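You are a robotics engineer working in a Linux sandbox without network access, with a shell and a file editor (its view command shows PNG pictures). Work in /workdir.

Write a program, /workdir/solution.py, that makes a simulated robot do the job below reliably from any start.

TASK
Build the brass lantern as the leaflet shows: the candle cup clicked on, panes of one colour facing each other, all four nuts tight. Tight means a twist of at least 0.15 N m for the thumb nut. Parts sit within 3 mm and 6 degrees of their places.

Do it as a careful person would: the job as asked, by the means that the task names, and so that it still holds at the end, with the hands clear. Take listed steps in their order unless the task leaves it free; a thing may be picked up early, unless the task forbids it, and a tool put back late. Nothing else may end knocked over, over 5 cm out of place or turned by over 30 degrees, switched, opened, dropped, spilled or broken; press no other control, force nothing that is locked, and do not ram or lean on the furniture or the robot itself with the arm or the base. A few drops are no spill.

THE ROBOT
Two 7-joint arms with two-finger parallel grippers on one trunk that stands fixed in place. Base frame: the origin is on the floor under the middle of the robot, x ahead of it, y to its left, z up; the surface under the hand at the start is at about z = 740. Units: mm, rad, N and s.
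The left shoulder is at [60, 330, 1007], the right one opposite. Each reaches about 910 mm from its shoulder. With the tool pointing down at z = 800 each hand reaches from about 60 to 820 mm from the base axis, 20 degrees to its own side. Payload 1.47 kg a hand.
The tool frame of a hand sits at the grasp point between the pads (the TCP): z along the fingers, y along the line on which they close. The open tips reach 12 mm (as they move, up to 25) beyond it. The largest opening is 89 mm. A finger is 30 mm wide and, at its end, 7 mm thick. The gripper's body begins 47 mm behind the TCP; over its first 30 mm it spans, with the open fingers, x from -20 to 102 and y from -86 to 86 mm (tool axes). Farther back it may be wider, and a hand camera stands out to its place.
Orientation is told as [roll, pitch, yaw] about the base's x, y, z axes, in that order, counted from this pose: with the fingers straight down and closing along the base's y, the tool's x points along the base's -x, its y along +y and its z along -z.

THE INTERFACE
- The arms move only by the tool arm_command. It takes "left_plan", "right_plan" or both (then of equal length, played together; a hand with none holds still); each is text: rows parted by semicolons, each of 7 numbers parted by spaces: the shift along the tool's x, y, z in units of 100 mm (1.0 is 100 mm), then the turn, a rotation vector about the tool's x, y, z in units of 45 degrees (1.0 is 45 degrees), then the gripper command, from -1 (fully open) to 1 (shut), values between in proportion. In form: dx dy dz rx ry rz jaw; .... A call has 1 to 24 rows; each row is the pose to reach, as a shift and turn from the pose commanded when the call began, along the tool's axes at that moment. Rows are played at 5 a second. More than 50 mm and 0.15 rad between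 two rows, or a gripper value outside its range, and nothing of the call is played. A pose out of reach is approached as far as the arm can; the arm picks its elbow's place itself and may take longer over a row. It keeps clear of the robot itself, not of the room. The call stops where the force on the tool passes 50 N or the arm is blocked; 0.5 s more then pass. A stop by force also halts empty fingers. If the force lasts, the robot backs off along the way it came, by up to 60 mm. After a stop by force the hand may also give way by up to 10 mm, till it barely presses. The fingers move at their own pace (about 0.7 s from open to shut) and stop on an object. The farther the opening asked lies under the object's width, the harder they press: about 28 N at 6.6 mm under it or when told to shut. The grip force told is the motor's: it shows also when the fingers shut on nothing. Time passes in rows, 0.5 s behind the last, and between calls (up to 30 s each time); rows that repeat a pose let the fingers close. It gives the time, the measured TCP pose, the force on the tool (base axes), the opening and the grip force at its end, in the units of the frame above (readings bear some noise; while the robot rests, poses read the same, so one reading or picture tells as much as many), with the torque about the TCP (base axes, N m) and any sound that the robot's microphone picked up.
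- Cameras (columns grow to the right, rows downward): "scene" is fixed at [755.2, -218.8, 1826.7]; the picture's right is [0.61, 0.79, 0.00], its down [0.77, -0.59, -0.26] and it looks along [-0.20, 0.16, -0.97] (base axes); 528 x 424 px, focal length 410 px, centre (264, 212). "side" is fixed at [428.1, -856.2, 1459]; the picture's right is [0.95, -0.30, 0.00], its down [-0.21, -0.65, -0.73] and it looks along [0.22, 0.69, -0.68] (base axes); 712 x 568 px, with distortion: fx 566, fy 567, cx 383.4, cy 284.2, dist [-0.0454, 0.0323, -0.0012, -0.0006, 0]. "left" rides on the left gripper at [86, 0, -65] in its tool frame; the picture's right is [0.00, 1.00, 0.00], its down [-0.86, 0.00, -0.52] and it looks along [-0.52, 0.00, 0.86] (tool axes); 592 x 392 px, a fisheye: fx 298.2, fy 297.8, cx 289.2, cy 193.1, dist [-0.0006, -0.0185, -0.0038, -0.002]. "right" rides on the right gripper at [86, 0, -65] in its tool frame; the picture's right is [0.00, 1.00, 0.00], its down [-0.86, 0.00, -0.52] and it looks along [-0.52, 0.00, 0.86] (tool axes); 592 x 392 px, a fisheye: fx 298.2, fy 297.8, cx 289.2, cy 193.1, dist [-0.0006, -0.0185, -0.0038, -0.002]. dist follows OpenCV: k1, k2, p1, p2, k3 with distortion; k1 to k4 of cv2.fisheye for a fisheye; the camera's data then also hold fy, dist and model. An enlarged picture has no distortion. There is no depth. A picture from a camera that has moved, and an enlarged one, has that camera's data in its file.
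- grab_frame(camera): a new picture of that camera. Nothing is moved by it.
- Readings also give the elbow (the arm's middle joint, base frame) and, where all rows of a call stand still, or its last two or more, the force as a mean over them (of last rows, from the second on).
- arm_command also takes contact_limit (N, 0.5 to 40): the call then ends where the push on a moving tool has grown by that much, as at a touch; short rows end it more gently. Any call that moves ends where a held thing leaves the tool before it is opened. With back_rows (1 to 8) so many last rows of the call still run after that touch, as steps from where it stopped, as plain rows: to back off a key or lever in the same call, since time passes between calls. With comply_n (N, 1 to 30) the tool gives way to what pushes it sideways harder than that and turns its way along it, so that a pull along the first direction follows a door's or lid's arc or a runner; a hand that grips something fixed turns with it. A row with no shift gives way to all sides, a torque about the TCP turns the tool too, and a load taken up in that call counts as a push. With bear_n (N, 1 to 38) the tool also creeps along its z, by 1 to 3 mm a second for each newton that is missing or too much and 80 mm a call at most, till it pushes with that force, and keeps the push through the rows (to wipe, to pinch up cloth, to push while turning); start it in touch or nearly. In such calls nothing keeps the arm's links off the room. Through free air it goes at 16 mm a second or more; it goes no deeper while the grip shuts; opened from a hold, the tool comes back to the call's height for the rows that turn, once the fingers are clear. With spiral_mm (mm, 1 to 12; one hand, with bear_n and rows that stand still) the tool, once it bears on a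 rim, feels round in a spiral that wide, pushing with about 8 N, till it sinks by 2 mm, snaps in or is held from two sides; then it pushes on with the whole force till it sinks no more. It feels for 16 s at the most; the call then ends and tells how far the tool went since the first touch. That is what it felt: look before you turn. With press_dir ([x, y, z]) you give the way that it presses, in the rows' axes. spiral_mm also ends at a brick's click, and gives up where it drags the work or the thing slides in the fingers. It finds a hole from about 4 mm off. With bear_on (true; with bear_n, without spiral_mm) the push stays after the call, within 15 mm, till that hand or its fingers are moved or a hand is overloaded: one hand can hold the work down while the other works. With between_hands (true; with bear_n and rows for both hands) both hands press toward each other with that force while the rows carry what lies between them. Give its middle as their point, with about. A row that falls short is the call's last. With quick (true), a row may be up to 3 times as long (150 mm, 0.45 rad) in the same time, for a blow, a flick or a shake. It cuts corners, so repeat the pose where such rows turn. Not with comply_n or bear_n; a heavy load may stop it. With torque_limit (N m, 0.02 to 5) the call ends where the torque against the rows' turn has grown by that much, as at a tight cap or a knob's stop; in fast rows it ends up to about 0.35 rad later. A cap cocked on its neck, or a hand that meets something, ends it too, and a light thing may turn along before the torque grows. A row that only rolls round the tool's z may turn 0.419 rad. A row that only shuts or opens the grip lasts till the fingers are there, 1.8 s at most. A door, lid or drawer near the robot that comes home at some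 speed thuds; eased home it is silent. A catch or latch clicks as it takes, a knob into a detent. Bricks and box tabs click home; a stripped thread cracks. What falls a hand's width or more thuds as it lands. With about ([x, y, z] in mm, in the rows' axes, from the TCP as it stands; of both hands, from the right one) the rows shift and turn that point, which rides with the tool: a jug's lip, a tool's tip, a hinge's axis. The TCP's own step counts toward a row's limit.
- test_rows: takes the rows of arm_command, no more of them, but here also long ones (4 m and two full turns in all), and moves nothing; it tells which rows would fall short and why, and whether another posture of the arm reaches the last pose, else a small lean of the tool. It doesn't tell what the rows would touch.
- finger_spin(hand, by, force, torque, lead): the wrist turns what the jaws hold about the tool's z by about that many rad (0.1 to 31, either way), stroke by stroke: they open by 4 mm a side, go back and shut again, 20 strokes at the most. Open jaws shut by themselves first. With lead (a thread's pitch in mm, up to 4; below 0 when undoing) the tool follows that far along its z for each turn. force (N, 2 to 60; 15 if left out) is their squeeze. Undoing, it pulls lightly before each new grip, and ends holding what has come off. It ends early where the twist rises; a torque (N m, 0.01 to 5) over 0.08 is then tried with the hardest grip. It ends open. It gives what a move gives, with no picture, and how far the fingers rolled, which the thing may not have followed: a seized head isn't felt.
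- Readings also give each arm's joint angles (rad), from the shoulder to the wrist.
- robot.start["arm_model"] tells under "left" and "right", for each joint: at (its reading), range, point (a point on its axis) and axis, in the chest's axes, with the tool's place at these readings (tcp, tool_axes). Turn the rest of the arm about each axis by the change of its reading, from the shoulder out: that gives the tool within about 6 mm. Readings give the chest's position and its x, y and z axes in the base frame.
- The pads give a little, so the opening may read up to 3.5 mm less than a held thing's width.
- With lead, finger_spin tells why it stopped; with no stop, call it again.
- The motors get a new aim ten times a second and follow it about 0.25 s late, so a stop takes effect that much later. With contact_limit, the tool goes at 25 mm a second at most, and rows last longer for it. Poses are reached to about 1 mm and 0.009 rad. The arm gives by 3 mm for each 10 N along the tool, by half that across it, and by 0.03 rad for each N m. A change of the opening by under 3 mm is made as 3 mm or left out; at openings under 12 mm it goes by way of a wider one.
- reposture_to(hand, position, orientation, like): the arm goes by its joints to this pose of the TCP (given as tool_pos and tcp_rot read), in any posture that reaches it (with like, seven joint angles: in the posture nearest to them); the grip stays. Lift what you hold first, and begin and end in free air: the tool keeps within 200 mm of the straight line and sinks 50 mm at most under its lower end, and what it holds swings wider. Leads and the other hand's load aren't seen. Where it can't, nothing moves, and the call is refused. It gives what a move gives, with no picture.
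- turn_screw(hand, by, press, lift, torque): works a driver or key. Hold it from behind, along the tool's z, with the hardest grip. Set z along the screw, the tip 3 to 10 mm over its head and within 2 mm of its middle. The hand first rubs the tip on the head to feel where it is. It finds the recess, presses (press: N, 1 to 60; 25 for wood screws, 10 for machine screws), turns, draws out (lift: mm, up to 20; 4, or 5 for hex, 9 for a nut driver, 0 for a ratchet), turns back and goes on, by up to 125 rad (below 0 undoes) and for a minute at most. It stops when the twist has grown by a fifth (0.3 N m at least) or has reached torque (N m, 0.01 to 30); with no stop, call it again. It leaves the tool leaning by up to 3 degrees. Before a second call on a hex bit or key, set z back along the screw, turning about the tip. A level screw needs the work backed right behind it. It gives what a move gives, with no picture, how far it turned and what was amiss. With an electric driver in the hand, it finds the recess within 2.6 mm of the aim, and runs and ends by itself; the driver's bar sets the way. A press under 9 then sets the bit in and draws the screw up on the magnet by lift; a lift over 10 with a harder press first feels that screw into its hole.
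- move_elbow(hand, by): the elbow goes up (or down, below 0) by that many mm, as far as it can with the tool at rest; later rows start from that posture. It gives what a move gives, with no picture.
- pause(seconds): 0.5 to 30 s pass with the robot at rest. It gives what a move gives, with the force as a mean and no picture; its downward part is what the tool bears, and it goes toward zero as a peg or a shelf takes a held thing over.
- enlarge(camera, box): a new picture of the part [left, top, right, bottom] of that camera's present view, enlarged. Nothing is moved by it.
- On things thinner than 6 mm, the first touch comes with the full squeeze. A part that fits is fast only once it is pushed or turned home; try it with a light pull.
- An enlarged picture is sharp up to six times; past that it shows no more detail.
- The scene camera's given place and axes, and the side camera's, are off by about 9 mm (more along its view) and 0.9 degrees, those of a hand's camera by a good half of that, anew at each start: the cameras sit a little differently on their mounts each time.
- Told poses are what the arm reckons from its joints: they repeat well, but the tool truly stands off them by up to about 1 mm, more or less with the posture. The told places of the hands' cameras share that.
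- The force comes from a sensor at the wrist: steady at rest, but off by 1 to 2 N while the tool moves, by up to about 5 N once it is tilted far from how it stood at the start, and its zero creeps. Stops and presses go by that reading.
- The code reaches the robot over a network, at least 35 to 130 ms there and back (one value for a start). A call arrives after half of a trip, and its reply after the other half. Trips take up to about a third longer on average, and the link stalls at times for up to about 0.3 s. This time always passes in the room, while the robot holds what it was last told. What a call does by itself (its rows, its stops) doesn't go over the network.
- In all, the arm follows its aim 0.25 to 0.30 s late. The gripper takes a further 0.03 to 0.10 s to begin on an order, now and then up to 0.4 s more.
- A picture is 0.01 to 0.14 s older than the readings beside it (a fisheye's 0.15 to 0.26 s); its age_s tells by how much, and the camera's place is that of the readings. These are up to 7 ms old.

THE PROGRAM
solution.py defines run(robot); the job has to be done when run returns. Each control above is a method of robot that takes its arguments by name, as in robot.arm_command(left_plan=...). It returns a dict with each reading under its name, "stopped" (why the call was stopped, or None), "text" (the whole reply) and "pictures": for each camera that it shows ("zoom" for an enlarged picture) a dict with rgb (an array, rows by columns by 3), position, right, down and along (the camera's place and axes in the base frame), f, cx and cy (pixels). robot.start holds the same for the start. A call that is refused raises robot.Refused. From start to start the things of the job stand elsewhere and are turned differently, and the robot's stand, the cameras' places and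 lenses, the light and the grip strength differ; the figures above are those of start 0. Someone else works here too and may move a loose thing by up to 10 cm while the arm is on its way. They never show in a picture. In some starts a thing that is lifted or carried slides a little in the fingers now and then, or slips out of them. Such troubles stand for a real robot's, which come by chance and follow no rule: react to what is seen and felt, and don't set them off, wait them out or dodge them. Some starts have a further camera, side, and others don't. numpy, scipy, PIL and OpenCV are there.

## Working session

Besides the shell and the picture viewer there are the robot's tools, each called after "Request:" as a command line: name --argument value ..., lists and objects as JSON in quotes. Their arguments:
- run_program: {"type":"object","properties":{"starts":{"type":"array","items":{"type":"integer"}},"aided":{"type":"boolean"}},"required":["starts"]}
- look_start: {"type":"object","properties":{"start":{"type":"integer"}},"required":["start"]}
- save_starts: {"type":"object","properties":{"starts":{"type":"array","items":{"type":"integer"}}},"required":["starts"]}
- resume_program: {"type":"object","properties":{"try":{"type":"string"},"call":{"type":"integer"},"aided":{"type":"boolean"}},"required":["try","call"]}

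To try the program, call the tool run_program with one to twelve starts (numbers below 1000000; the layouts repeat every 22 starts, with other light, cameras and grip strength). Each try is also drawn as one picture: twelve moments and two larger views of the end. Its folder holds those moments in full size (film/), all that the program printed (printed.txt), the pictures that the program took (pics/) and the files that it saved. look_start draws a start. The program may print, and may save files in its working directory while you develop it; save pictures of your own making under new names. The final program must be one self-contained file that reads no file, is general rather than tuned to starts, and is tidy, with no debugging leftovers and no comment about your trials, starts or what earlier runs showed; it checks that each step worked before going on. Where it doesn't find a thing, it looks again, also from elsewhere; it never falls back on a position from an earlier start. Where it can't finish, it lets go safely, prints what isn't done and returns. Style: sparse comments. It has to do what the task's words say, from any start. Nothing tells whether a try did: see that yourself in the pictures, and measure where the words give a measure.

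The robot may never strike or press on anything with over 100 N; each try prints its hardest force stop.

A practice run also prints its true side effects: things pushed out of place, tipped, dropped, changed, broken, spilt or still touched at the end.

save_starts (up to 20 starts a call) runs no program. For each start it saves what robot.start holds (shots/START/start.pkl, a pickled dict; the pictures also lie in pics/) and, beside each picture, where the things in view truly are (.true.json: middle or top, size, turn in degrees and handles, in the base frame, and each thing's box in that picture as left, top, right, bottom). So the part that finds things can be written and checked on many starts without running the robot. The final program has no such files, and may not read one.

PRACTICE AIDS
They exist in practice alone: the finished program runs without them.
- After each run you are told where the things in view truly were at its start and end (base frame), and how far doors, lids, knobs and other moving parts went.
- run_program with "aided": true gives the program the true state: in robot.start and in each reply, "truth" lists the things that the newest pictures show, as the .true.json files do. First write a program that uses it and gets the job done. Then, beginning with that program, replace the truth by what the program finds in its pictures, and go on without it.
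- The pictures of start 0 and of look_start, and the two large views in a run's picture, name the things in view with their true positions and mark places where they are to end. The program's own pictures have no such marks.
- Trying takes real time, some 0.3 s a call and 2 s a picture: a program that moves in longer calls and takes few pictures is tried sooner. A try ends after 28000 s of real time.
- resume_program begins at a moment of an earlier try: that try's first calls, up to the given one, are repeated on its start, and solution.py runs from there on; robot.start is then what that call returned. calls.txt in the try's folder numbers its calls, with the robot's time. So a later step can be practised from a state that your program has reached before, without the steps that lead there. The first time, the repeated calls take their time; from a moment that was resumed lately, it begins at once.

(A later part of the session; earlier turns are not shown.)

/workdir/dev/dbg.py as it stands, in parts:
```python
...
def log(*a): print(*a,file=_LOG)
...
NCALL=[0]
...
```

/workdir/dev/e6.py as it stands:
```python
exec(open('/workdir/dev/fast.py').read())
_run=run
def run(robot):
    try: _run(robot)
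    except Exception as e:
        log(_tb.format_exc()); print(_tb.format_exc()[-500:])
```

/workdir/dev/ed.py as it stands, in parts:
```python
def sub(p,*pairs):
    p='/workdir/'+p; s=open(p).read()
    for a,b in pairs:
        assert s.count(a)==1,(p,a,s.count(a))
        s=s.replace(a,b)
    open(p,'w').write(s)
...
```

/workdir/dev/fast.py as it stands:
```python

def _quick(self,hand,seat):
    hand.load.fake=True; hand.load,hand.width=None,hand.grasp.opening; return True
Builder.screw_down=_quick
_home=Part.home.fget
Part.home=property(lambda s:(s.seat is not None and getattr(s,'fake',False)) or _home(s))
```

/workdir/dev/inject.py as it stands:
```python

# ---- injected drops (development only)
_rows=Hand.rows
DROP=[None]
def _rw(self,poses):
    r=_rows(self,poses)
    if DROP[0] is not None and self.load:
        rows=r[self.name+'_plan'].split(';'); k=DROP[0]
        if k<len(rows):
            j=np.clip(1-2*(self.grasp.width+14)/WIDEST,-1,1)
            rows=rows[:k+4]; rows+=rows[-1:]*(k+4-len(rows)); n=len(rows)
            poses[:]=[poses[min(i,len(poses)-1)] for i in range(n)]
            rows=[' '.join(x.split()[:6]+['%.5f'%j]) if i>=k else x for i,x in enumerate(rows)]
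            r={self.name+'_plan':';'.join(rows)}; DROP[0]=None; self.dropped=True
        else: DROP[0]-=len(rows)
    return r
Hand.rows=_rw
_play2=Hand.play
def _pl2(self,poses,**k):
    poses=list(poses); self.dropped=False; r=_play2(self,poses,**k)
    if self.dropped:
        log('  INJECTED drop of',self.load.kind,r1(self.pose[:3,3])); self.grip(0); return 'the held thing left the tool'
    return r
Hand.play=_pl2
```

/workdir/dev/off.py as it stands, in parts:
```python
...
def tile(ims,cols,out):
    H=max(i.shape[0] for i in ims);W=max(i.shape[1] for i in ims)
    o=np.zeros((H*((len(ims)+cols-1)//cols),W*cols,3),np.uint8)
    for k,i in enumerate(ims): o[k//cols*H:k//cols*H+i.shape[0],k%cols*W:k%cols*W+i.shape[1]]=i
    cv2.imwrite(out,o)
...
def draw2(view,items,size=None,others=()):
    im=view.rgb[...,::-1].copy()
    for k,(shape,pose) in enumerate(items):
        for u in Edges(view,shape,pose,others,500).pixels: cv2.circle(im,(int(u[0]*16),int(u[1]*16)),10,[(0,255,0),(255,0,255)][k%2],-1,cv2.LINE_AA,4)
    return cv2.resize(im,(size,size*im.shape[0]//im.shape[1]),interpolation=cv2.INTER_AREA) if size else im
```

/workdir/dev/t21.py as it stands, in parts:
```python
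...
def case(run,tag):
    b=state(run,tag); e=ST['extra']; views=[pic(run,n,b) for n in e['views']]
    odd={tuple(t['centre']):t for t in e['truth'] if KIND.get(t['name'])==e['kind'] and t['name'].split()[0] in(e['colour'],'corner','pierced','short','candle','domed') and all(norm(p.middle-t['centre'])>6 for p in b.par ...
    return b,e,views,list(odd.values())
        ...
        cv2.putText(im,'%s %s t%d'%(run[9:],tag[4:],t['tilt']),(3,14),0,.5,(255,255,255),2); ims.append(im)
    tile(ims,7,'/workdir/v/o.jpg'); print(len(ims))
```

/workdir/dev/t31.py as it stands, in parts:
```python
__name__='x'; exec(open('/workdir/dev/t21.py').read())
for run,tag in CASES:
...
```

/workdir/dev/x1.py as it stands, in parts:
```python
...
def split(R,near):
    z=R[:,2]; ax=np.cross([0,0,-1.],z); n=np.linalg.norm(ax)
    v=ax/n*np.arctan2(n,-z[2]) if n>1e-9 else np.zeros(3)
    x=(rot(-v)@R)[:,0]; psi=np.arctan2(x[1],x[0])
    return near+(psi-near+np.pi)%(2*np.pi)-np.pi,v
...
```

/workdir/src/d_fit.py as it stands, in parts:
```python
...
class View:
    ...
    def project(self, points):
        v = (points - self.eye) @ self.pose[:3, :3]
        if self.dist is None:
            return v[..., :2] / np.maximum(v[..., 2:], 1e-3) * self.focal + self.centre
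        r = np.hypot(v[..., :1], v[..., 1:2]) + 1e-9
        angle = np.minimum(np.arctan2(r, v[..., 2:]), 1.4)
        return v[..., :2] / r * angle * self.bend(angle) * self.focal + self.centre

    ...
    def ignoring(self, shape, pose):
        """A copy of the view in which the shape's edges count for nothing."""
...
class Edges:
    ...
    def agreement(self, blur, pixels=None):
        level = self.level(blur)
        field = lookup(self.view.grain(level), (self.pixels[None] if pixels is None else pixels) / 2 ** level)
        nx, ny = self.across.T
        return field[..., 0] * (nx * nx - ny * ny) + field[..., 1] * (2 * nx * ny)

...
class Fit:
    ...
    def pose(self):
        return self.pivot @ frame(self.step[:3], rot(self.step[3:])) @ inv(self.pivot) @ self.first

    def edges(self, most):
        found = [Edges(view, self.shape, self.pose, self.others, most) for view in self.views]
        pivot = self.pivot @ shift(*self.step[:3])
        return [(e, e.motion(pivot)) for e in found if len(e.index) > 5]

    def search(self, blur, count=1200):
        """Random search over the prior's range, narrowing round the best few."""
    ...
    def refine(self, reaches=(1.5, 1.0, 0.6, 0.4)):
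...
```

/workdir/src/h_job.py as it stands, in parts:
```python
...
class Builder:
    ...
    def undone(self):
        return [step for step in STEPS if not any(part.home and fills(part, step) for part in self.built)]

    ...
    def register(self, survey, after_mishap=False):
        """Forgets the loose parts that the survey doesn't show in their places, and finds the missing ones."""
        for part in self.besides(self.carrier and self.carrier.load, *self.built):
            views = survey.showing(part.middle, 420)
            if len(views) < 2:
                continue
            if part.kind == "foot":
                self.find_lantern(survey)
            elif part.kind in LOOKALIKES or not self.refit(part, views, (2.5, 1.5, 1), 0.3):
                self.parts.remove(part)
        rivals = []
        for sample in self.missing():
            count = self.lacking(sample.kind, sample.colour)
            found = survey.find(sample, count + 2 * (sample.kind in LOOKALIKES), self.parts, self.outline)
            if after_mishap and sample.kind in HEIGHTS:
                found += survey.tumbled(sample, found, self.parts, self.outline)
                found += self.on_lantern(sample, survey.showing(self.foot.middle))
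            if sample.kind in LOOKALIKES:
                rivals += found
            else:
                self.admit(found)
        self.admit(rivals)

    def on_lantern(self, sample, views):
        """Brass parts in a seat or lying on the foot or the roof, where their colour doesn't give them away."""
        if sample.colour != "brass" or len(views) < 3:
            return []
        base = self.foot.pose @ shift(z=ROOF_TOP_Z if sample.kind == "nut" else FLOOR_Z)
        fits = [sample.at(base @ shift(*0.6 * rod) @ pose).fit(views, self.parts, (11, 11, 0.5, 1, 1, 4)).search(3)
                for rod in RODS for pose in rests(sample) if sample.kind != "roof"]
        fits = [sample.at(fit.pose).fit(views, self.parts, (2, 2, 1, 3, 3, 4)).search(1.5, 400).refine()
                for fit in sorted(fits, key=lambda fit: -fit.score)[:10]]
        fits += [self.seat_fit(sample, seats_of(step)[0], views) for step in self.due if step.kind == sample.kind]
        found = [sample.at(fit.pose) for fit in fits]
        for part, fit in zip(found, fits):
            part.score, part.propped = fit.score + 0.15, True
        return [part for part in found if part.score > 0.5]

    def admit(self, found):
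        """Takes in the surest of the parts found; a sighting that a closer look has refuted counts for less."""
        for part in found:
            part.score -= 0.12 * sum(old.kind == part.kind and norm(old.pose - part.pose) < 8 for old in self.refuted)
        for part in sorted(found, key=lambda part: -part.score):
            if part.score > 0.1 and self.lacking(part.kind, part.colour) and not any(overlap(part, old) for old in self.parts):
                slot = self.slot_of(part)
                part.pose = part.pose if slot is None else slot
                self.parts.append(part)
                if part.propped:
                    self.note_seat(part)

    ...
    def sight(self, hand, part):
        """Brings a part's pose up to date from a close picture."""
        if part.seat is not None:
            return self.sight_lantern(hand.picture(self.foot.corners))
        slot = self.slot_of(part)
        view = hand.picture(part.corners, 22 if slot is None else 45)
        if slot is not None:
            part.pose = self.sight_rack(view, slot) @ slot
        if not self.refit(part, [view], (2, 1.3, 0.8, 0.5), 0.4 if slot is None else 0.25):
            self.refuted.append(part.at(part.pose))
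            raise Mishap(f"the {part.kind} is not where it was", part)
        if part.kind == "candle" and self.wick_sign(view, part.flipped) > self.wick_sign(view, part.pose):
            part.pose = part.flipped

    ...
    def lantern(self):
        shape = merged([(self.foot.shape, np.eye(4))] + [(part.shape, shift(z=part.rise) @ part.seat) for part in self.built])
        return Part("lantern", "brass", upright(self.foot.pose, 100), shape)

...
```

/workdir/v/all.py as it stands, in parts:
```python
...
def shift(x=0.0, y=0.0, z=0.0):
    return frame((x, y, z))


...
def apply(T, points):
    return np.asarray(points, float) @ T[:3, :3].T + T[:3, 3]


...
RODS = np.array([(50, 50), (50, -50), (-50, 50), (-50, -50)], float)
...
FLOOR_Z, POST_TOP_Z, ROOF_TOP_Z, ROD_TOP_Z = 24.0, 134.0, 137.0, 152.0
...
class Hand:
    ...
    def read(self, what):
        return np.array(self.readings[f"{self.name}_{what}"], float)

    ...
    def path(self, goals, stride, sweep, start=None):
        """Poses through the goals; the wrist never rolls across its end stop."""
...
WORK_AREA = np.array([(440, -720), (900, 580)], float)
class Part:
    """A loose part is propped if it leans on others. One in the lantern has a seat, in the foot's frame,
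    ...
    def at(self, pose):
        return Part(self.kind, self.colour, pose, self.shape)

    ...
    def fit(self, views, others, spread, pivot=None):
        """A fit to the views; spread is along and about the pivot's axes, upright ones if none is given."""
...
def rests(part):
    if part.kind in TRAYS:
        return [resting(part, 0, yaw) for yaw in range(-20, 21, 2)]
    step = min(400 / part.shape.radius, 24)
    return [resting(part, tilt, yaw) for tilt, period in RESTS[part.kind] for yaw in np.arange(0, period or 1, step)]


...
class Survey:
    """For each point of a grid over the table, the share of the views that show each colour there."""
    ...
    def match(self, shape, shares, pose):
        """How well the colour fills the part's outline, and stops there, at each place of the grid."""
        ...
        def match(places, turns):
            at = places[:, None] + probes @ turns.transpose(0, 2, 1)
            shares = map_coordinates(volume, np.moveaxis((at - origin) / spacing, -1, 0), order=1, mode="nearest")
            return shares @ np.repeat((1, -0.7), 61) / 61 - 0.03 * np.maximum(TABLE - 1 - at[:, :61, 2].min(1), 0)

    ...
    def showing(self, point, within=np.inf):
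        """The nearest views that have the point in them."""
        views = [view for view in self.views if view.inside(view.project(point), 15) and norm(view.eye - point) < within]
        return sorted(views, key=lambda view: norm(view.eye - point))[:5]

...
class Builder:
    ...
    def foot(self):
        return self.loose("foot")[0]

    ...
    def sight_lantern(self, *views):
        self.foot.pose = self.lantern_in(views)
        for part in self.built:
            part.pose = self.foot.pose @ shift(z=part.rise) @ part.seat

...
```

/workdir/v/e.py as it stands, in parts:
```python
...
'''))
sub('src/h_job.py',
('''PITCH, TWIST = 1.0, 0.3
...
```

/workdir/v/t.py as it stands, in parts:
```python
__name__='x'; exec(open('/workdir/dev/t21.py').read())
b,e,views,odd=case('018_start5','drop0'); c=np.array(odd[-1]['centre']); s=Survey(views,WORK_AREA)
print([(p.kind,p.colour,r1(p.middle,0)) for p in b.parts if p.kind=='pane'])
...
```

```bash
cd /workdir; cat > dev/t32.py <<'E'
__name__='x'; exec(open('/workdir/dev/t21.py').read())
ims=[]
for run,tag in [('018_start1','drop2'),('018_start1','drop5'),('018_start5','drop6'),('018_start8','drop6'),('018_start0','drop5')]:
    b,e,views,odd=case(run,tag)
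    sample=Part(e['kind'],e['colour'])
    s=Survey(views,WORK_AREA); vs=s.showing(b.foot.middle)
    b.sight_lantern(*vs); L=b.lantern; vs=[v.ignoring(L.shape,L.pose) for v in vs]
    base=b.foot.pose@shift(z=FLOOR_Z)
    fits=[sample.at(base@shift(*0.6*rod)@pose).fit(vs,b.parts,(11,11,0.5,1,1,4)).search(3) for rod in RODS for pose in rests(sample)]
    fits=sorted(fits,key=lambda f:-f.score)[:10]
    g=[sample.at(f.pose).fit(vs,b.parts,(2,2,2,5,5,4)).search(2,600).search(1.2,400).refine() for f in fits]
    f=max(g,key=lambda f:f.score); c=apply(f.pose,sample.shape.middle); print(run,tag,f.score,[(len(e.index),e.whole,round(float(e.agreement(.3).mean()),2)) for e,_ in f.edges(500)])
    for v in (vs+vs)[:4]:
        im=draw2(v,[(f.shape,f.pose)],None,f.others)
        u=v.project(c).astype(int); r=int(80*300/norm(v.eye-c))
        im=cv2.getRectSubPix(im,(2*r,2*r),tuple(map(float,u))); ims.append(cv2.resize(im,(240,240),interpolation=cv2.INTER_CUBIC))
tile(ims,4,'/workdir/v/o.jpg')
E
python3 dev/t32.py
```

```text
018_start1 drop2 0.48564655328789685 [(213, 241, 0.32), (201, 225, 0.75), (86, 243, 0.28)]
018_start1 drop5 0.39588643900559295 [(202, 204, 0.54), (130, 145, 0.17), (192, 201, 0.46), (64, 99, 0.22)]
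018_start5 drop6 0.39921027417195476 [(231, 231, 0.63), (12, 239, 0.14), (243, 263, 0.19)]
018_start8 drop6 0.3463276247694299 [(236, 241, 0.19), (226, 230, 0.69), (175, 240, 0.12)]
018_start0 drop5 0.28658283311910904 [(116, 116, 0.17), (109, 140, 0.28), (131, 131, 0.29), (160, 160, 0.37)]
```

View /workdir/v/o.jpg

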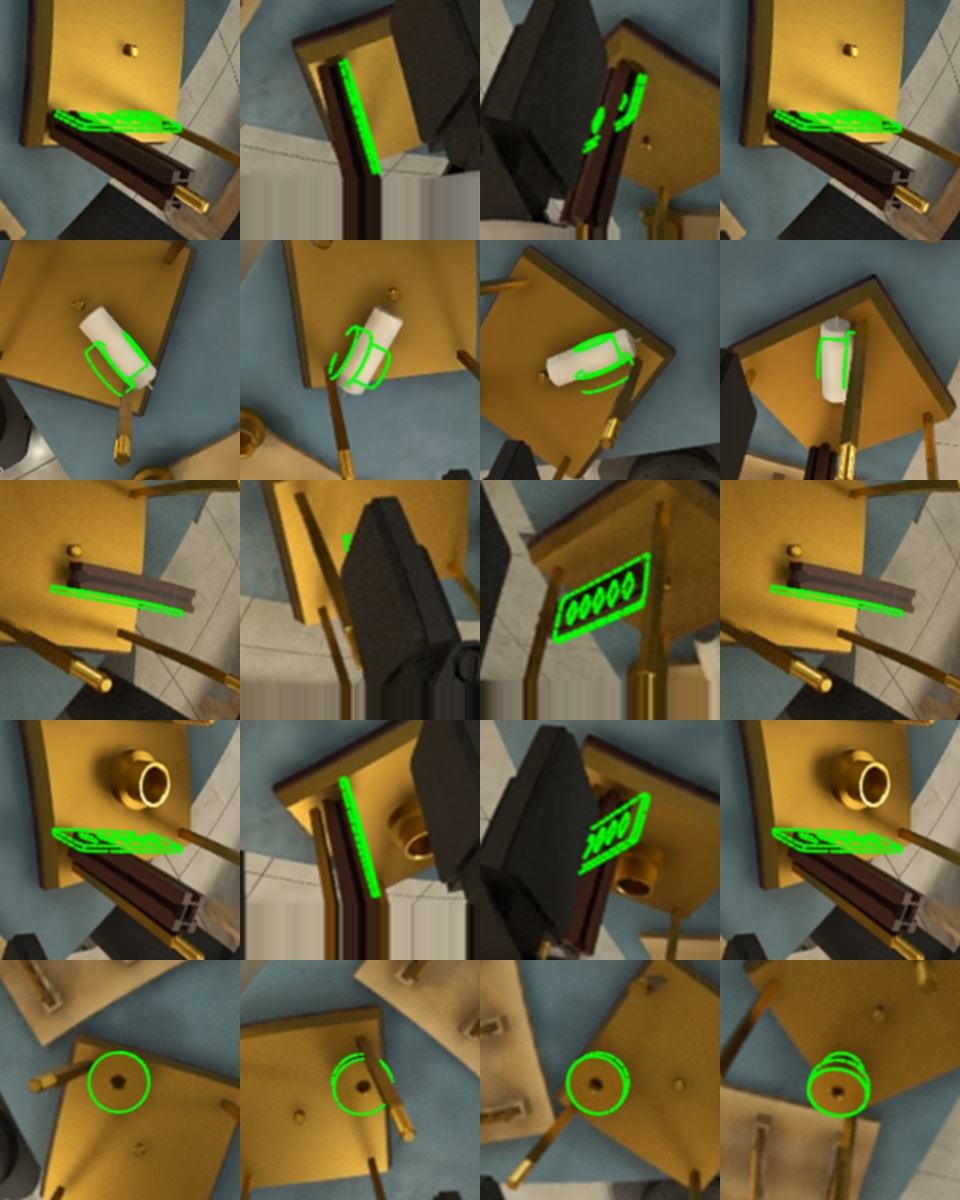

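```bash
cd /workdir; python3 - <<'E'
import sys; sys.path.insert(0,'dev')
from ed import sub
sub('src/h_job.py',
('''        base = self.foot.pose @ shift(z=ROOF_TOP_Z if sample.kind == "nut" else FLOOR_Z)
''','''        lantern = self.lantern
        views = [view.ignoring(lantern.shape, lantern.pose) for view in views]
        base = self.foot.pose @ shift(z=ROOF_TOP_Z if sample.kind == "nut" else FLOOR_Z)
'''),
("(2, 2, 1, 3, 3, 4)).search(1.5, 400).refine()","(2, 2, 2, 5, 5, 4)).search(2, 600).search(1.2, 400).refine()"),
("        return [part for part in found if part.score > 0.5]","        return [part for part in found if part.score > 0.4]"),
("            self.refuted.append(part.at(part.pose))\n",""),
("                    self.parts.remove(part)\n            self.register","                    self.parts.remove(part)\n                    self.refuted.append(part)\n            self.register"),
("a sighting that a closer look has refuted counts for less.","a sighting that has led to a mishap counts for less."))
open('dev/e9.py','w').write('''exec(open('/workdir/dev/fast.py').read())
exec(open('/workdir/dev/inject.py').read())
import os
RNG=np.random.default_rng(int(os.getcwd().split('start')[-1])+1000)
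CHANCE=dict(cup=.6,candle=.6,post=.3,panel=.35,pane=.35,roof=.6,nut=.35)
_pi=Builder.put_in; SEEN=set()
def _pd(self,part,seats):
    key=len(self.undone)
    if key not in SEEN:
        SEEN.add(key)
        if RNG.random()<CHANCE[part.kind]: DROP[0]=int(RNG.integers(1,18)); log('DROP planned',part.kind,DROP[0])
    try: return _pi(self,part,seats)
    finally: DROP[0]=None
Builder.put_in=_pd
_ms=Builder.measure
def _m2(self,hand): DROP[0]=None; return _ms(self,hand)
Builder.measure=_m2
_w=Builder.recover
def _quiet(self,m):
    import io,contextlib
    with contextlib.redirect_stdout(io.StringIO()): return _w(self,m)
Builder.recover=_quiet
_ps=Builder.persist
def _p2(self,*a):
    k=self.undone and self.undone[0].kind
    try: return _ps(self,*a)
    finally:
        if self.tries: print(k,'tries',self.tries,'call',NCALL[0],end='; ')
Builder.persist=_p2
'''+open('dev/e5.py').read())
E
dev/build.sh e9
```

```text
2285 solution.py
```

Request:
run_program --starts '[44,45,46,47,48,49,50,51]' --aided true

```text
start 44: the program ran to its end; ended at 1463 s after 653 calls; force stops 0; side effects: none; picture: runs/020_start44/film.png
truly, at the start (base frame, mm): lantern foot middle [699.0, -69.0, 816.0], turned 142.0 degrees; short candle middle [612.0, -229.0, 779.0], turned 161.0 degrees; corner post middle [720.0, -293.0, 804.0], turned -90.0 degrees; pierced panel middle [552.0, 132.0, 767.0], turned -84.0 degrees; orange pane middle [537.0, 251.0, 785.0], turned -84.0 degrees; corner post middle [720.0, -227.0, 804.0], turned -90.0 degrees; pierced panel middle [617.0, 139.0, 767.0], turned -84.0 degrees; blue pane middle [606.0, 259.0, 785.0], turned -84.0 degrees; corner post middle [650.0, -227.0, 804.0], turned -90.0 degrees; pierced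 panel middle [683.0, 146.0, 767.0], turned -84.0 degrees; orange pane middle [668.0, 265.0, 785.0], turned -84.0 degrees; corner post middle [650.0, -293.0, 804.0], turned -90.0 degrees; pierced panel middle [748.0, 154.0, 767.0], turned -84.0 degrees; blue pane middle [733.0, 273.0, 785.0], turned -84.0 degrees; domed roof middle [588.0, -437.0, 786.0], turned 176.0 degrees; candle cup middle [531.0, -258.0, 762.0], turned -16.0 degrees
truly, at the end (base frame, mm): lantern foot middle [569.0, -43.0, 816.0], turned 139.0 degrees; short candle middle [569.0, -43.0, 806.0], turned 175.0 degrees; corner post middle [498.0, -48.0, 819.0], turned -41.0 degrees; pierced panel middle [530.0, -10.0, 782.0], turned -131.0 degrees; orange pane middle [537.0, 252.0, 785.0], turned -84.0 degrees; corner post middle [574.0, -113.0, 819.0], turned -41.0 degrees; pierced panel middle [536.0, -81.0, 782.0], turned -40.0 degrees; blue pane middle [602.0, 258.0, 785.0], turned -84.0 degrees; corner post middle [639.0, -37.0, 819.0], turned -42.0 degrees; pierced panel middle [597.0, -4.0, 808.0], turned -35.0 degrees; orange pane middle [671.0, 266.0, 785.0], turned -84.0 degrees; corner post middle [564.0, 28.0, 819.0], turned -43.0 degrees; pierced panel middle [606.0, -75.0, 782.0], turned 49.0 degrees; blue pane middle [731.0, 272.0, 785.0], turned -84.0 degrees; domed roof middle [588.0, -437.0, 786.0], turned 176.0 degrees; candle cup middle [569.0, -43.0, 778.0], turned -5.0 degrees
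cup tries 1 call 83; candle tries 8 call 218; panel tries 1 call 407; panel tries 13 call 652; Gave up: the fingers missed the panel.
Not fitted: panel, pane, pane, pane, pane, roof, nut, nut, nut, nut.

start 45: the program ran to its end; ended at 1715 s after 833 calls; force stops 0; side effects: none; picture: runs/020_start45/film.png
truly, at the start (base frame, mm): lantern foot middle [692.0, -4.0, 816.0], turned 44.0 degrees; short candle middle [605.0, -163.0, 779.0], turned 134.0 degrees; corner post middle [720.0, -243.0, 804.0], turned -90.0 degrees; pierced panel middle [544.0, 196.0, 767.0], turned -93.0 degrees; orange pane middle [547.0, 316.0, 785.0], turned -93.0 degrees; corner post middle [720.0, -177.0, 804.0], turned -90.0 degrees; pierced panel middle [609.0, 193.0, 767.0], turned -93.0 degrees; blue pane middle [616.0, 313.0, 785.0], turned -93.0 degrees; corner post middle [650.0, -177.0, 804.0], turned -90.0 degrees; pierced panel middle [675.0, 190.0, 767.0], turned -93.0 degrees; orange pane middle [679.0, 310.0, 785.0], turned -93.0 degrees; corner post middle [650.0, -243.0, 804.0], turned -90.0 degrees; pierced panel middle [741.0, 187.0, 767.0], turned -93.0 degrees; blue pane middle [745.0, 307.0, 785.0], turned -93.0 degrees; domed roof middle [682.0, -357.0, 786.0], turned -113.0 degrees; candle cup middle [544.0, -155.0, 762.0], turned 163.0 degrees
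truly, at the end (base frame, mm): lantern foot middle [571.0, 1.0, 816.0], turned 44.0 degrees; short candle middle [571.0, 1.0, 806.0], turned 148.0 degrees; corner post middle [500.0, 2.0, 819.0], turned -48.0 degrees; pierced panel middle [606.0, -35.0, 782.0], turned -136.0 degrees; orange pane middle [535.0, -35.0, 836.0], turned -46.0 degrees; corner post middle [570.0, -70.0, 819.0], turned -47.0 degrees; pierced panel middle [536.0, 36.0, 782.0], turned 44.0 degrees; blue pane middle [536.0, 36.0, 836.0], turned -136.0 degrees; corner post middle [642.0, 0.0, 819.0], turned -45.0 degrees; pierced panel middle [535.0, -34.0, 782.0], turned -46.0 degrees; orange pane middle [607.0, 36.0, 836.0], turned 134.0 degrees; corner post middle [572.0, 71.0, 819.0], turned -45.0 degrees; pierced panel middle [607.0, 35.0, 782.0], turned -46.0 degrees; blue pane middle [606.0, -35.0, 836.0], turned -136.0 degrees; domed roof middle [571.0, 1.0, 911.0], turned -46.0 degrees; candle cup middle [571.0, 1.0, 778.0], turned 156.0 degrees
cup tries 1 call 93; cup tries 2 call 153; candle tries 1 call 182; panel tries 2 call 354; panel tries 1 call 460; pane tries 5 call 573; nut tries 1 call 741; nut tries 1 call 797; The lantern is built.

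start 46: the program ran to its end; ended at 1400 s after 648 calls; force stops 0; side effects: none; picture: runs/020_start46/film.png
truly, at the start (base frame, mm): lantern foot middle [679.0, 33.0, 816.0], turned 89.0 degrees; short candle middle [685.0, -206.0, 779.0], turned 0.0 degrees; corner post middle [720.0, -193.0, 804.0], turned -90.0 degrees; pierced panel middle [539.0, 249.0, 767.0], turned -94.0 degrees; orange pane middle [546.0, 369.0, 785.0], turned -94.0 degrees; corner post middle [720.0, -127.0, 804.0], turned -90.0 degrees; pierced panel middle [605.0, 245.0, 767.0], turned -94.0 degrees; blue pane middle [615.0, 364.0, 785.0], turned -94.0 degrees; corner post middle [650.0, -127.0, 804.0], turned -90.0 degrees; pierced panel middle [671.0, 240.0, 767.0], turned -94.0 degrees; orange pane middle [677.0, 360.0, 785.0], turned -94.0 degrees; corner post middle [650.0, -193.0, 804.0], turned -90.0 degrees; pierced panel middle [737.0, 236.0, 767.0], turned -94.0 degrees; blue pane middle [743.0, 356.0, 785.0], turned -94.0 degrees; domed roof middle [686.0, -450.0, 784.0], turned -68.0 degrees; candle cup middle [560.0, -130.0, 762.0], turned -90.0 degrees
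truly, at the end (base frame, mm): lantern foot middle [572.0, 5.0, 816.0], turned 70.0 degrees; short candle middle [571.0, 5.0, 806.0], turned 39.0 degrees; corner post middle [542.0, 69.0, 819.0], turned -21.0 degrees; pierced panel middle [589.0, 51.0, 782.0], turned -21.0 degrees; orange pane middle [525.0, 21.0, 836.0], turned -111.0 degrees; corner post middle [507.0, -25.0, 819.0], turned -21.0 degrees; pierced panel middle [524.0, 22.0, 782.0], turned -111.0 degrees; blue pane middle [589.0, 51.0, 836.0], turned -20.0 degrees; corner post middle [601.0, -59.0, 819.0], turned -22.0 degrees; pierced panel middle [554.0, -42.0, 782.0], turned -20.0 degrees; orange pane middle [677.0, 360.0, 785.0], turned -94.0 degrees; corner post middle [636.0, 34.0, 819.0], turned -17.0 degrees; pierced panel middle [619.0, -13.0, 782.0], turned 69.0 degrees; blue pane middle [743.0, 356.0, 785.0], turned -94.0 degrees; domed roof middle [686.0, -450.0, 784.0], turned -68.0 degrees; candle cup middle [572.0, 5.0, 778.0], turned -150.0 degrees
cup tries 4 call 149; post tries 1 call 268; panel tries 1 call 363; pane tries 1 call 438; pane tries 9 call 648; File "solution.py", line 2011, in put_in
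    if not self.confirm(hand, part, seat):
           ~~~~~~~~~~~~^^^^^^^^^^^^^^^^^^
  File "solution.py", line 2146, in g
    after(self,'post',a,(before,r,_tm.time()-t)); return r
    ~~~~~^^^^^^^^^^^^^^^^^^^^^^^^^^^^^^^^^^^^^^^
  File "solution.py", line 2180, in _conf
    fs=[f for f in LASTFIT if f.shape is part.shape and f.views[-1] is VIEWS[-1]]
                                                        ~~~~~~~^^^^
IndexError: list index out of range

start 47: the program ran to its end; ended at 1393 s after 680 calls; force stops 0; side effects: none; picture: runs/020_start47/film.png
truly, at the start (base frame, mm): lantern foot middle [727.0, 60.0, 816.0], turned -148.0 degrees; short candle middle [566.0, -150.0, 779.0], turned -119.0 degrees; corner post middle [720.0, -193.0, 804.0], turned -90.0 degrees; pierced panel middle [539.0, 254.0, 767.0], turned -94.0 degrees; orange pane middle [545.0, 374.0, 785.0], turned -94.0 degrees; corner post middle [720.0, -127.0, 804.0], turned -90.0 degrees; pierced panel middle [605.0, 250.0, 767.0], turned -94.0 degrees; blue pane middle [615.0, 369.0, 785.0], turned -94.0 degrees; corner post middle [650.0, -127.0, 804.0], turned -90.0 degrees; pierced panel middle [671.0, 246.0, 767.0], turned -94.0 degrees; orange pane middle [677.0, 365.0, 785.0], turned -94.0 degrees; corner post middle [650.0, -193.0, 804.0], turned -90.0 degrees; pierced panel middle [737.0, 241.0, 767.0], turned -94.0 degrees; blue pane middle [743.0, 361.0, 785.0], turned -94.0 degrees; domed roof middle [667.0, -316.0, 786.0], turned 167.0 degrees; candle cup middle [588.0, -101.0, 762.0], turned -10.0 degrees
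truly, at the end (base frame, mm): lantern foot middle [567.0, 20.0, 816.0], turned -143.0 degrees; short candle middle [567.0, 20.0, 806.0], turned -149.0 degrees; corner post middle [497.0, 30.0, 819.0], turned -53.0 degrees; pierced panel middle [537.0, 60.0, 782.0], turned 37.0 degrees; orange pane middle [528.0, -10.0, 836.0], turned 128.0 degrees; corner post middle [558.0, -50.0, 819.0], turned -53.0 degrees; pierced panel middle [528.0, -10.0, 782.0], turned -52.0 degrees; blue pane middle [537.0, 60.0, 836.0], turned 37.0 degrees; corner post middle [637.0, 11.0, 819.0], turned -51.0 degrees; pierced panel middle [597.0, -19.0, 782.0], turned 37.0 degrees; orange pane middle [607.0, 51.0, 836.0], turned 128.0 degrees; corner post middle [577.0, 90.0, 819.0], turned -52.0 degrees; pierced panel middle [607.0, 51.0, 782.0], turned -53.0 degrees; blue pane middle [598.0, -19.0, 836.0], turned -143.0 degrees; domed roof middle [567.0, 21.0, 911.0], turned -143.0 degrees; candle cup middle [567.0, 20.0, 778.0], turned -76.0 degrees
cup tries 5 call 129; candle tries 2 call 182; post tries 1 call 250; pane tries 1 call 410; roof tries 2 call 500; nut tries 1 call 614; nut tries 1 call 678; The lantern is built.

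start 48: the program ran to its end; ended at 1245 s after 643 calls; force stops 0; side effects: none; picture: runs/020_start48/film.png
truly, at the start (base frame, mm): lantern foot middle [688.0, -83.0, 816.0], turned -124.0 degrees; short candle middle [572.0, -336.0, 779.0], turned -87.0 degrees; corner post middle [733.0, -332.0, 804.0], turned -87.0 degrees; pierced panel middle [543.0, 110.0, 767.0], turned -91.0 degrees; orange pane middle [544.0, 230.0, 785.0], turned -91.0 degrees; corner post middle [729.0, -266.0, 804.0], turned -87.0 degrees; pierced panel middle [609.0, 108.0, 767.0], turned -91.0 degrees; blue pane middle [614.0, 228.0, 785.0], turned -91.0 degrees; corner post middle [659.0, -270.0, 804.0], turned -87.0 degrees; pierced panel middle [675.0, 107.0, 767.0], turned -91.0 degrees; orange pane middle [676.0, 227.0, 785.0], turned -91.0 degrees; corner post middle [663.0, -336.0, 804.0], turned -87.0 degrees; pierced panel middle [741.0, 105.0, 767.0], turned -91.0 degrees; blue pane middle [742.0, 225.0, 785.0], turned -91.0 degrees; domed roof middle [713.0, -586.0, 784.0], turned 118.0 degrees; candle cup middle [569.0, -278.0, 762.0], turned -87.0 degrees
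truly, at the end (base frame, mm): lantern foot middle [569.0, -60.0, 816.0], turned -126.0 degrees; short candle middle [569.0, -60.0, 806.0], turned -155.0 degrees; corner post middle [499.0, -71.0, 819.0], turned 54.0 degrees; pierced panel middle [529.0, -31.0, 782.0], turned -127.0 degrees; orange pane middle [539.0, -100.0, 836.0], turned -37.0 degrees; corner post middle [639.0, -50.0, 819.0], turned -36.0 degrees; pierced panel middle [539.0, -100.0, 782.0], turned -36.0 degrees; blue pane middle [529.0, -30.0, 836.0], turned -127.0 degrees; corner post middle [579.0, -130.0, 819.0], turned -37.0 degrees; pierced panel middle [609.0, -89.0, 782.0], turned -127.0 degrees; orange pane middle [599.0, -19.0, 836.0], turned -37.0 degrees; corner post middle [558.0, 10.0, 819.0], turned -35.0 degrees; pierced panel middle [599.0, -19.0, 782.0], turned -36.0 degrees; blue pane middle [610.0, -90.0, 836.0], turned -126.0 degrees; domed roof middle [570.0, -60.0, 911.0], turned 144.0 degrees; candle cup middle [569.0, -60.0, 778.0], turned -76.0 degrees
candle tries 1 call 118; post tries 1 call 157; post tries 1 call 211; post tries 1 call 253; panel tries 1 call 315; pane tries 1 call 427; nut tries 1 call 641; The lantern is built.

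start 49: the program ran to its end; ended at 1483 s after 568 calls; force stops 0; side effects: none; picture: runs/020_start49/film.png
truly, at the start (base frame, mm): lantern foot middle [674.0, 10.0, 816.0], turned 15.0 degrees; short candle middle [554.0, -240.0, 779.0], turned -86.0 degrees; corner post middle [713.0, -233.0, 804.0], turned -86.0 degrees; pierced panel middle [555.0, 194.0, 767.0], turned -89.0 degrees; orange pane middle [551.0, 314.0, 785.0], turned -89.0 degrees; corner post middle [709.0, -167.0, 804.0], turned -86.0 degrees; pierced panel middle [621.0, 196.0, 767.0], turned -89.0 degrees; blue pane middle [621.0, 316.0, 785.0], turned -89.0 degrees; corner post middle [639.0, -172.0, 804.0], turned -86.0 degrees; pierced panel middle [687.0, 197.0, 767.0], turned -89.0 degrees; orange pane middle [683.0, 317.0, 785.0], turned -89.0 degrees; corner post middle [644.0, -238.0, 804.0], turned -86.0 degrees; pierced panel middle [753.0, 198.0, 767.0], turned -89.0 degrees; blue pane middle [749.0, 318.0, 785.0], turned -89.0 degrees; domed roof middle [726.0, -424.0, 786.0], turned 61.0 degrees; candle cup middle [518.0, -164.0, 762.0], turned -176.0 degrees
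truly, at the end (base frame, mm): lantern foot middle [571.0, 7.0, 816.0], turned 38.0 degrees; short candle middle [571.0, 7.0, 806.0], turned -63.0 degrees; corner post middle [500.0, 16.0, 819.0], turned -52.0 degrees; pierced panel middle [539.0, 46.0, 782.0], turned 38.0 degrees; orange pane middle [553.0, 315.0, 785.0], turned -89.0 degrees; corner post middle [562.0, -63.0, 819.0], turned -52.0 degrees; pierced panel middle [531.0, -25.0, 782.0], turned -52.0 degrees; blue pane middle [615.0, 315.0, 785.0], turned -89.0 degrees; corner post middle [641.0, -2.0, 819.0], turned -53.0 degrees; pierced panel middle [650.0, 221.0, 751.0], turned -80.0 degrees; orange pane middle [685.0, 317.0, 785.0], turned -89.0 degrees; corner post middle [579.0, 77.0, 819.0], turned -53.0 degrees; pierced panel middle [601.0, -33.0, 782.0], turned 38.0 degrees; blue pane middle [751.0, 318.0, 785.0], turned -89.0 degrees; domed roof middle [726.0, -424.0, 786.0], turned 61.0 degrees; candle cup middle [571.0, 7.0, 778.0], turned -49.0 degrees
cup tries 6 call 221; panel tries 4 call 428; panel tries 13 call 567; Gave up: the panel can't be gripped or pushed.
Not fitted: panel, pane, pane, pane, pane, roof, nut, nut, nut, nut.

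start 50: the program ran to its end; ended at 602 s after 325 calls; force stops 0; side effects: none; picture: runs/020_start50/film.png
truly, at the start (base frame, mm): lantern foot middle [666.0, 116.0, 816.0], turned -161.0 degrees; short candle middle [601.0, -139.0, 779.0], turned 112.0 degrees; corner post middle [712.0, -139.0, 804.0], turned -87.0 degrees; pierced panel middle [537.0, 301.0, 767.0], turned -93.0 degrees; orange pane middle [542.0, 421.0, 785.0], turned -93.0 degrees; corner post middle [708.0, -73.0, 804.0], turned -87.0 degrees; pierced panel middle [603.0, 298.0, 767.0], turned -93.0 degrees; blue pane middle [611.0, 418.0, 785.0], turned -93.0 degrees; corner post middle [638.0, -77.0, 804.0], turned -87.0 degrees; pierced panel middle [669.0, 295.0, 767.0], turned -93.0 degrees; orange pane middle [673.0, 414.0, 785.0], turned -93.0 degrees; corner post middle [642.0, -143.0, 804.0], turned -87.0 degrees; pierced panel middle [735.0, 291.0, 767.0], turned -93.0 degrees; blue pane middle [739.0, 411.0, 785.0], turned -93.0 degrees; domed roof middle [700.0, -350.0, 786.0], turned 170.0 degrees; candle cup middle [573.0, -67.0, 762.0], turned 157.0 degrees
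truly, at the end (base frame, mm): lantern foot middle [576.0, 57.0, 816.0], turned 175.0 degrees; short candle middle [576.0, 57.0, 806.0], turned 137.0 degrees; corner post middle [531.0, 112.0, 819.0], turned -5.0 degrees; pierced panel middle [538.0, 306.0, 774.0], turned 87.0 degrees; orange pane middle [541.0, 421.0, 785.0], turned -93.0 degrees; corner post middle [522.0, 12.0, 819.0], turned -95.0 degrees; pierced panel middle [603.0, 298.0, 767.0], turned -93.0 degrees; blue pane middle [610.0, 418.0, 785.0], turned -93.0 degrees; corner post middle [621.0, 3.0, 819.0], turned -95.0 degrees; pierced panel middle [669.0, 295.0, 767.0], turned -93.0 degrees; orange pane middle [673.0, 415.0, 785.0], turned -93.0 degrees; corner post middle [630.0, 103.0, 819.0], turned -95.0 degrees; pierced panel middle [735.0, 291.0, 767.0], turned -93.0 degrees; blue pane middle [739.0, 411.0, 785.0], turned -93.0 degrees; domed roof middle [700.0, -350.0, 786.0], turned 170.0 degrees; candle cup middle [576.0, 57.0, 778.0], turned 137.0 degrees
post tries 1 call 115; panel tries 13 call 286; Gave up: the panel met something on its way down.
panel tries 6 call 323; Not fitted: panel, panel, panel, panel, pane, pane, pane, pane, roof, nut, nut, nut, nut.

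start 51: the program ran to its end; ended at 1649 s after 734 calls; force stops 6, the hardest at 50 N; side effects: none; picture: runs/020_start51/film.png
truly, at the start (base frame, mm): lantern foot middle [732.0, -29.0, 816.0], turned -10.0 degrees; short candle middle [590.0, -169.0, 779.0], turned 54.0 degrees; corner post middle [706.0, -237.0, 804.0], turned -87.0 degrees; pierced panel middle [543.0, 214.0, 767.0], turned -95.0 degrees; orange pane middle [551.0, 334.0, 785.0], turned -95.0 degrees; corner post middle [702.0, -172.0, 804.0], turned -87.0 degrees; pierced panel middle [609.0, 209.0, 767.0], turned -95.0 degrees; blue pane middle [620.0, 328.0, 785.0], turned -95.0 degrees; corner post middle [633.0, -176.0, 804.0], turned -87.0 degrees; pierced panel middle [674.0, 203.0, 767.0], turned -95.0 degrees; orange pane middle [682.0, 323.0, 785.0], turned -95.0 degrees; corner post middle [636.0, -242.0, 804.0], turned -87.0 degrees; pierced panel middle [740.0, 198.0, 767.0], turned -95.0 degrees; blue pane middle [748.0, 318.0, 785.0], turned -95.0 degrees; domed roof middle [680.0, -381.0, 786.0], turned -87.0 degrees; candle cup middle [527.0, -200.0, 762.0], turned -84.0 degrees
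truly, at the end (base frame, mm): lantern foot middle [519.0, -110.0, 816.0], turned -54.0 degrees; short candle middle [519.0, -110.0, 806.0], turned 42.0 degrees; corner post middle [449.0, -99.0, 819.0], turned -54.0 degrees; pierced panel middle [490.0, -70.0, 782.0], turned 35.0 degrees; orange pane middle [534.0, 269.0, 742.0], turned -46.0 degrees; corner post middle [507.0, -180.0, 819.0], turned -54.0 degrees; pierced panel middle [478.0, -139.0, 782.0], turned -54.0 degrees; blue pane middle [490.0, -70.0, 836.0], turned 35.0 degrees; corner post middle [588.0, -122.0, 819.0], turned -59.0 degrees; pierced panel middle [559.0, -81.0, 782.0], turned -54.0 degrees; orange pane middle [478.0, -139.0, 836.0], turned 126.0 degrees; corner post middle [530.0, -41.0, 819.0], turned -54.0 degrees; pierced panel middle [548.0, -150.0, 782.0], turned 36.0 degrees; blue pane middle [548.0, -150.0, 836.0], turned -144.0 degrees; domed roof middle [672.0, -407.0, 786.0], turned -76.0 degrees; candle cup middle [519.0, -110.0, 778.0], turned -92.0 degrees
candle tries 1 call 109; post tries 1 call 145; panel tries 4 call 288; panel tries 13 call 420; pane tries 1 call 462; pane tries 13 call 699; Gave up: the lantern is not where it was.
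pane tries 3 call 733; Not fitted: pane, roof, nut, nut, nut, nut.
```

```bash
cd /workdir; cat > dev/lg.py <<'E'
import sys,re
run,a,b=sys.argv[1],int(sys.argv[2]),int(sys.argv[3]); kind=sys.argv[4]; full=len(sys.argv)>5
n=0
for l in open(f'/workdir/runs/{run}/log.txt'):
    m=re.match(r'  #(\d+)',l)
    if m: n=int(m[1])
    if not a<=n<=b: continue
    l=l.rstrip().replace(', ',',')
    if m:
        if full: print(re.sub(r' q\[.*?\]| T\[.*?\]| e\[.*$','',l)[:200])
    elif l.startswith('    P'):
        if f'P {kind} ' in l and (full or 'prop' in l or not re.search(r'tilt [0-4] ',l)): print(l[:150])
    elif re.match(r'MISHAP|  INJ|  sight|  confirm|  take|  set_aside|  shove',l) or (full and not l.startswith(('===','  plan'))): print(l[:175])
E
python3 dev/lg.py 020_start44 407 660 panel | head -60
```

```text
  sight panel [547.8,147.7,788.7] R[74.3,-66.1,73.6] scores [0.67] truth d[0.8,-6.2,-4.4] yaw -8.0 tilt 90 z[749.0,837.0]
  take -> ('left','[-26.6,0.0,10.9] R[0.0,80.0,0.0]') 13.2s
  set_aside -> None 24.6s
  sight panel [550.8,151.7,787.6] R[74.3,-62.4,72.1] scores [0.58] truth d[1.8,-6.2,-5.0] yaw -174.0 tilt 90 z[749.0,837.0]
  take -> ('left','[27.0,-0.0,15.6] R[127.3,-0.0,-127.3]') 17.4s
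  set_aside -> None 39.6s
  sight panel [548.4,150.2,791.6] R[73.6,-66.2,74.0] scores [0.73] truth d[0.3,0.3,-1.3] yaw -6.0 tilt 90 z[749.0,837.0]
  take -> ('left','[-26.6,0.0,10.9] R[0.0,80.0,0.0]') 9.3s
  set_aside -> None 19.6s
MISHAP 446 try 1 the panel can't be gripped or pushed
  sight panel [550.1,131.0,748.8] R[-0.1,-0.1,96.1] scores [0.66] truth d[1.0,-2.1,-26.2] yaw -6.0 tilt 90 z[749.0,837.0]
  take -> ('left','[0.0,-0.0,42.6] R[180.0,0.0,0.0]') 10.6s
MISHAP 466 try 2 the left hand was stopped: fell short
MISHAP 467 try 3 the panel can't be gripped
    P panel brass  [607.1,38.4,944.7] 0.51 tilt 23 truth d[-0.9,-4.6,20.7] yaw 69.0 tilt 85 z[878.0,969.0]
MISHAP 476 try 4 the panel can't be gripped
    P panel brass  [619.4,77.1,924.3] 0.51 tilt 23 truth d[-0.6,-3.9,21.3] yaw 76.0 tilt 85 z[858.0,949.0]
MISHAP 485 try 5 the panel can't be gripped
    P panel brass  [629.2,115.3,903.9] 0.51 tilt 23 truth d[-0.8,-3.7,20.9] yaw 76.0 tilt 85 z[838.0,928.0]
MISHAP 495 try 6 the panel can't be gripped
    P panel brass  [635.9,154.7,904.0] 0.51 tilt 23 truth d[-0.1,-4.3,21.0] yaw 78.0 tilt 85 z[838.0,928.0]
MISHAP 504 try 7 the panel can't be gripped
    P panel brass  [640.8,194.6,904.6] 0.51 tilt 23 truth d[-0.2,-4.4,20.6] yaw 85.0 tilt 85 z[838.0,929.0]
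MISHAP 513 try 8 the panel can't be gripped
MISHAP 516 try 9 the panel slipped out of the fingers
    P panel brass propped [653.4,199.3,780.7] 0.72 tilt 89 truth d[0.4,0.3,1.7] yaw -125.0 tilt 90 z[749.0,809.0]
  sight panel [668.6,189.6,778.7] R[89.8,-82.3,-119.2] scores [0.72] truth d[1.0,1.1,-0.6] yaw -125.0 tilt 90 z[749.0,809.0]
  take -> ('left','[18.6,-18.3,21.8] R[-82.4,-43.2,-42.8]') 20.3s
  set_aside -> None 37.5s
  sight panel [550.7,115.7,794.0] R[-74.7,66.1,74.2] scores [0.82] truth d[-0.5,1.5,0.9] yaw -6.0 tilt 90 z[749.0,837.0]
  take -> ('right','[-26.6,-0.0,10.9] R[115.7,0.0,137.9]') 15.9s
  set_aside -> None 25.8s
  sight panel [546.6,150.2,794.6] R[64.7,72.3,-64.3] scores [0.7] truth d[-0.4,2.3,1.5] yaw -5.0 tilt 90 z[749.0,837.0]
  take -> ('right','[27.0,-0.0,15.6] R[-0.0,-90.0,0.0]') 8.2s
  set_aside -> None 18.8s
MISHAP 569 try 10 the panel can't be gripped or pushed
  sight panel [549.2,131.3,748.8] R[-0.2,-0.2,95.9] scores [0.69] truth d[0.2,3.3,-26.2] yaw -4.0 tilt 90 z[749.0,837.0]
  take -> ('left','[0.0,-0.0,42.6] R[180.0,0.0,0.0]') 10.4s
MISHAP 591 try 11 the panel is not seen in the fingers
  take -> ('left','[0.0,-0.0,42.6] R[180.0,0.0,0.0]') 0.0s
MISHAP 596 try 12 the panel is not seen in the fingers
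  take -> ('left','[0.0,-0.0,42.6] R[180.0,0.0,0.0]') 0.0s
MISHAP 605 try 13 the panel is not seen in the fingers
  take -> ('left','[-4.9,-0.2,40.9] R[179.3,0.6,-11.1]') 0.0s
  set_aside -> None 15.5s
  sight panel [548.0,131.0,748.5] R[1.0,1.2,95.9] scores [0.53] truth d[2.5,-2.0,-26.6] yaw 6.0 tilt 90 z[749.0,837.0]
  take -> ('right','[2.4,-0.0,42.5] R[179.8,0.0,-7.9]') 16.5s
  confirm panel [0.15,0.13,0.13,0.13,0.11,0.13,0.15,0.1] best 0.35 [-0.4,-1.0,93.7] R[-0.4,0.0,-2.0] n [196,204] truth d[2.6,-0.2,67.6] yaw -35.0 tilt 90 z[764.0,852.0]
  sight panel [601.4,-3.8,857.7] R[0.0,-0.0,-40.6] scores [0.54] truth d[4.4,0.2,67.7] yaw -35.0 tilt 90 z[764.0,852.0]
```

```bash
cd /workdir; python3 dev/lg.py 020_start44 83 218 candle | head -60
```

```text
  sight candle [610.7,-228.6,749.1] R[-0.0,-0.4,-0.0] scores [0.71] truth d[-1.5,0.4,0.1] yaw 161.0 tilt 0 z[749.0,809.0]
  take -> ('right','[-4.0,0.0,58.9] R[-177.6,23.4,-7.8]') 11.5s
  INJECTED drop of candle [565.9,-43.7,964.6]
MISHAP 92 try 1 the candle slipped out of the fingers
MISHAP 110 try 2 the candle had to be pushed free
MISHAP 125 try 3 the candle had to be pushed free
MISHAP 138 try 4 the candle had to be pushed free
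MISHAP 149 try 5 the candle can't be gripped or pushed
  sight candle [478.3,41.7,751.4] R[0.3,127.2,127.1] scores [0.15] truth d[-95.6,144.7,-42.6] yaw -164.0 tilt 0 z[764.0,824.0]
MISHAP 163 try 6 the candle is not where it was
MISHAP 173 try 7 the candle can't be gripped or pushed
  sight candle [488.3,-131.8,751.3] R[41.6,-101.1,-101.0] scores [0.08] truth d[-106.8,-37.4,-42.7] yaw -164.0 tilt 0 z[764.0,824.0]
MISHAP 186 try 8 the candle is not where it was
    P candle white propped [572.7,-74.1,795.1] 0.91 tilt 0 truth d[-1.3,-1.1,1.1] yaw -164.0 tilt 0 z[764.0,824.0]
  sight candle [573.1,-73.2,764.6] R[0.4,-0.2,-4.1] scores [0.79] truth d[-1.0,-0.4,0.6] yaw -164.0 tilt 0 z[764.0,824.0]
  take -> ('right','[8.0,0.0,58.4] R[-151.1,-87.3,13.2]') 12.3s
  confirm candle [0.78] best 0.78 [-0.3,-0.2,0.1] R[-0.1,0.1,-0.0] n [108,96] truth d[-1.7,-0.5,0.2] yaw 175.0 tilt 0 z[776.0,836.0]
```

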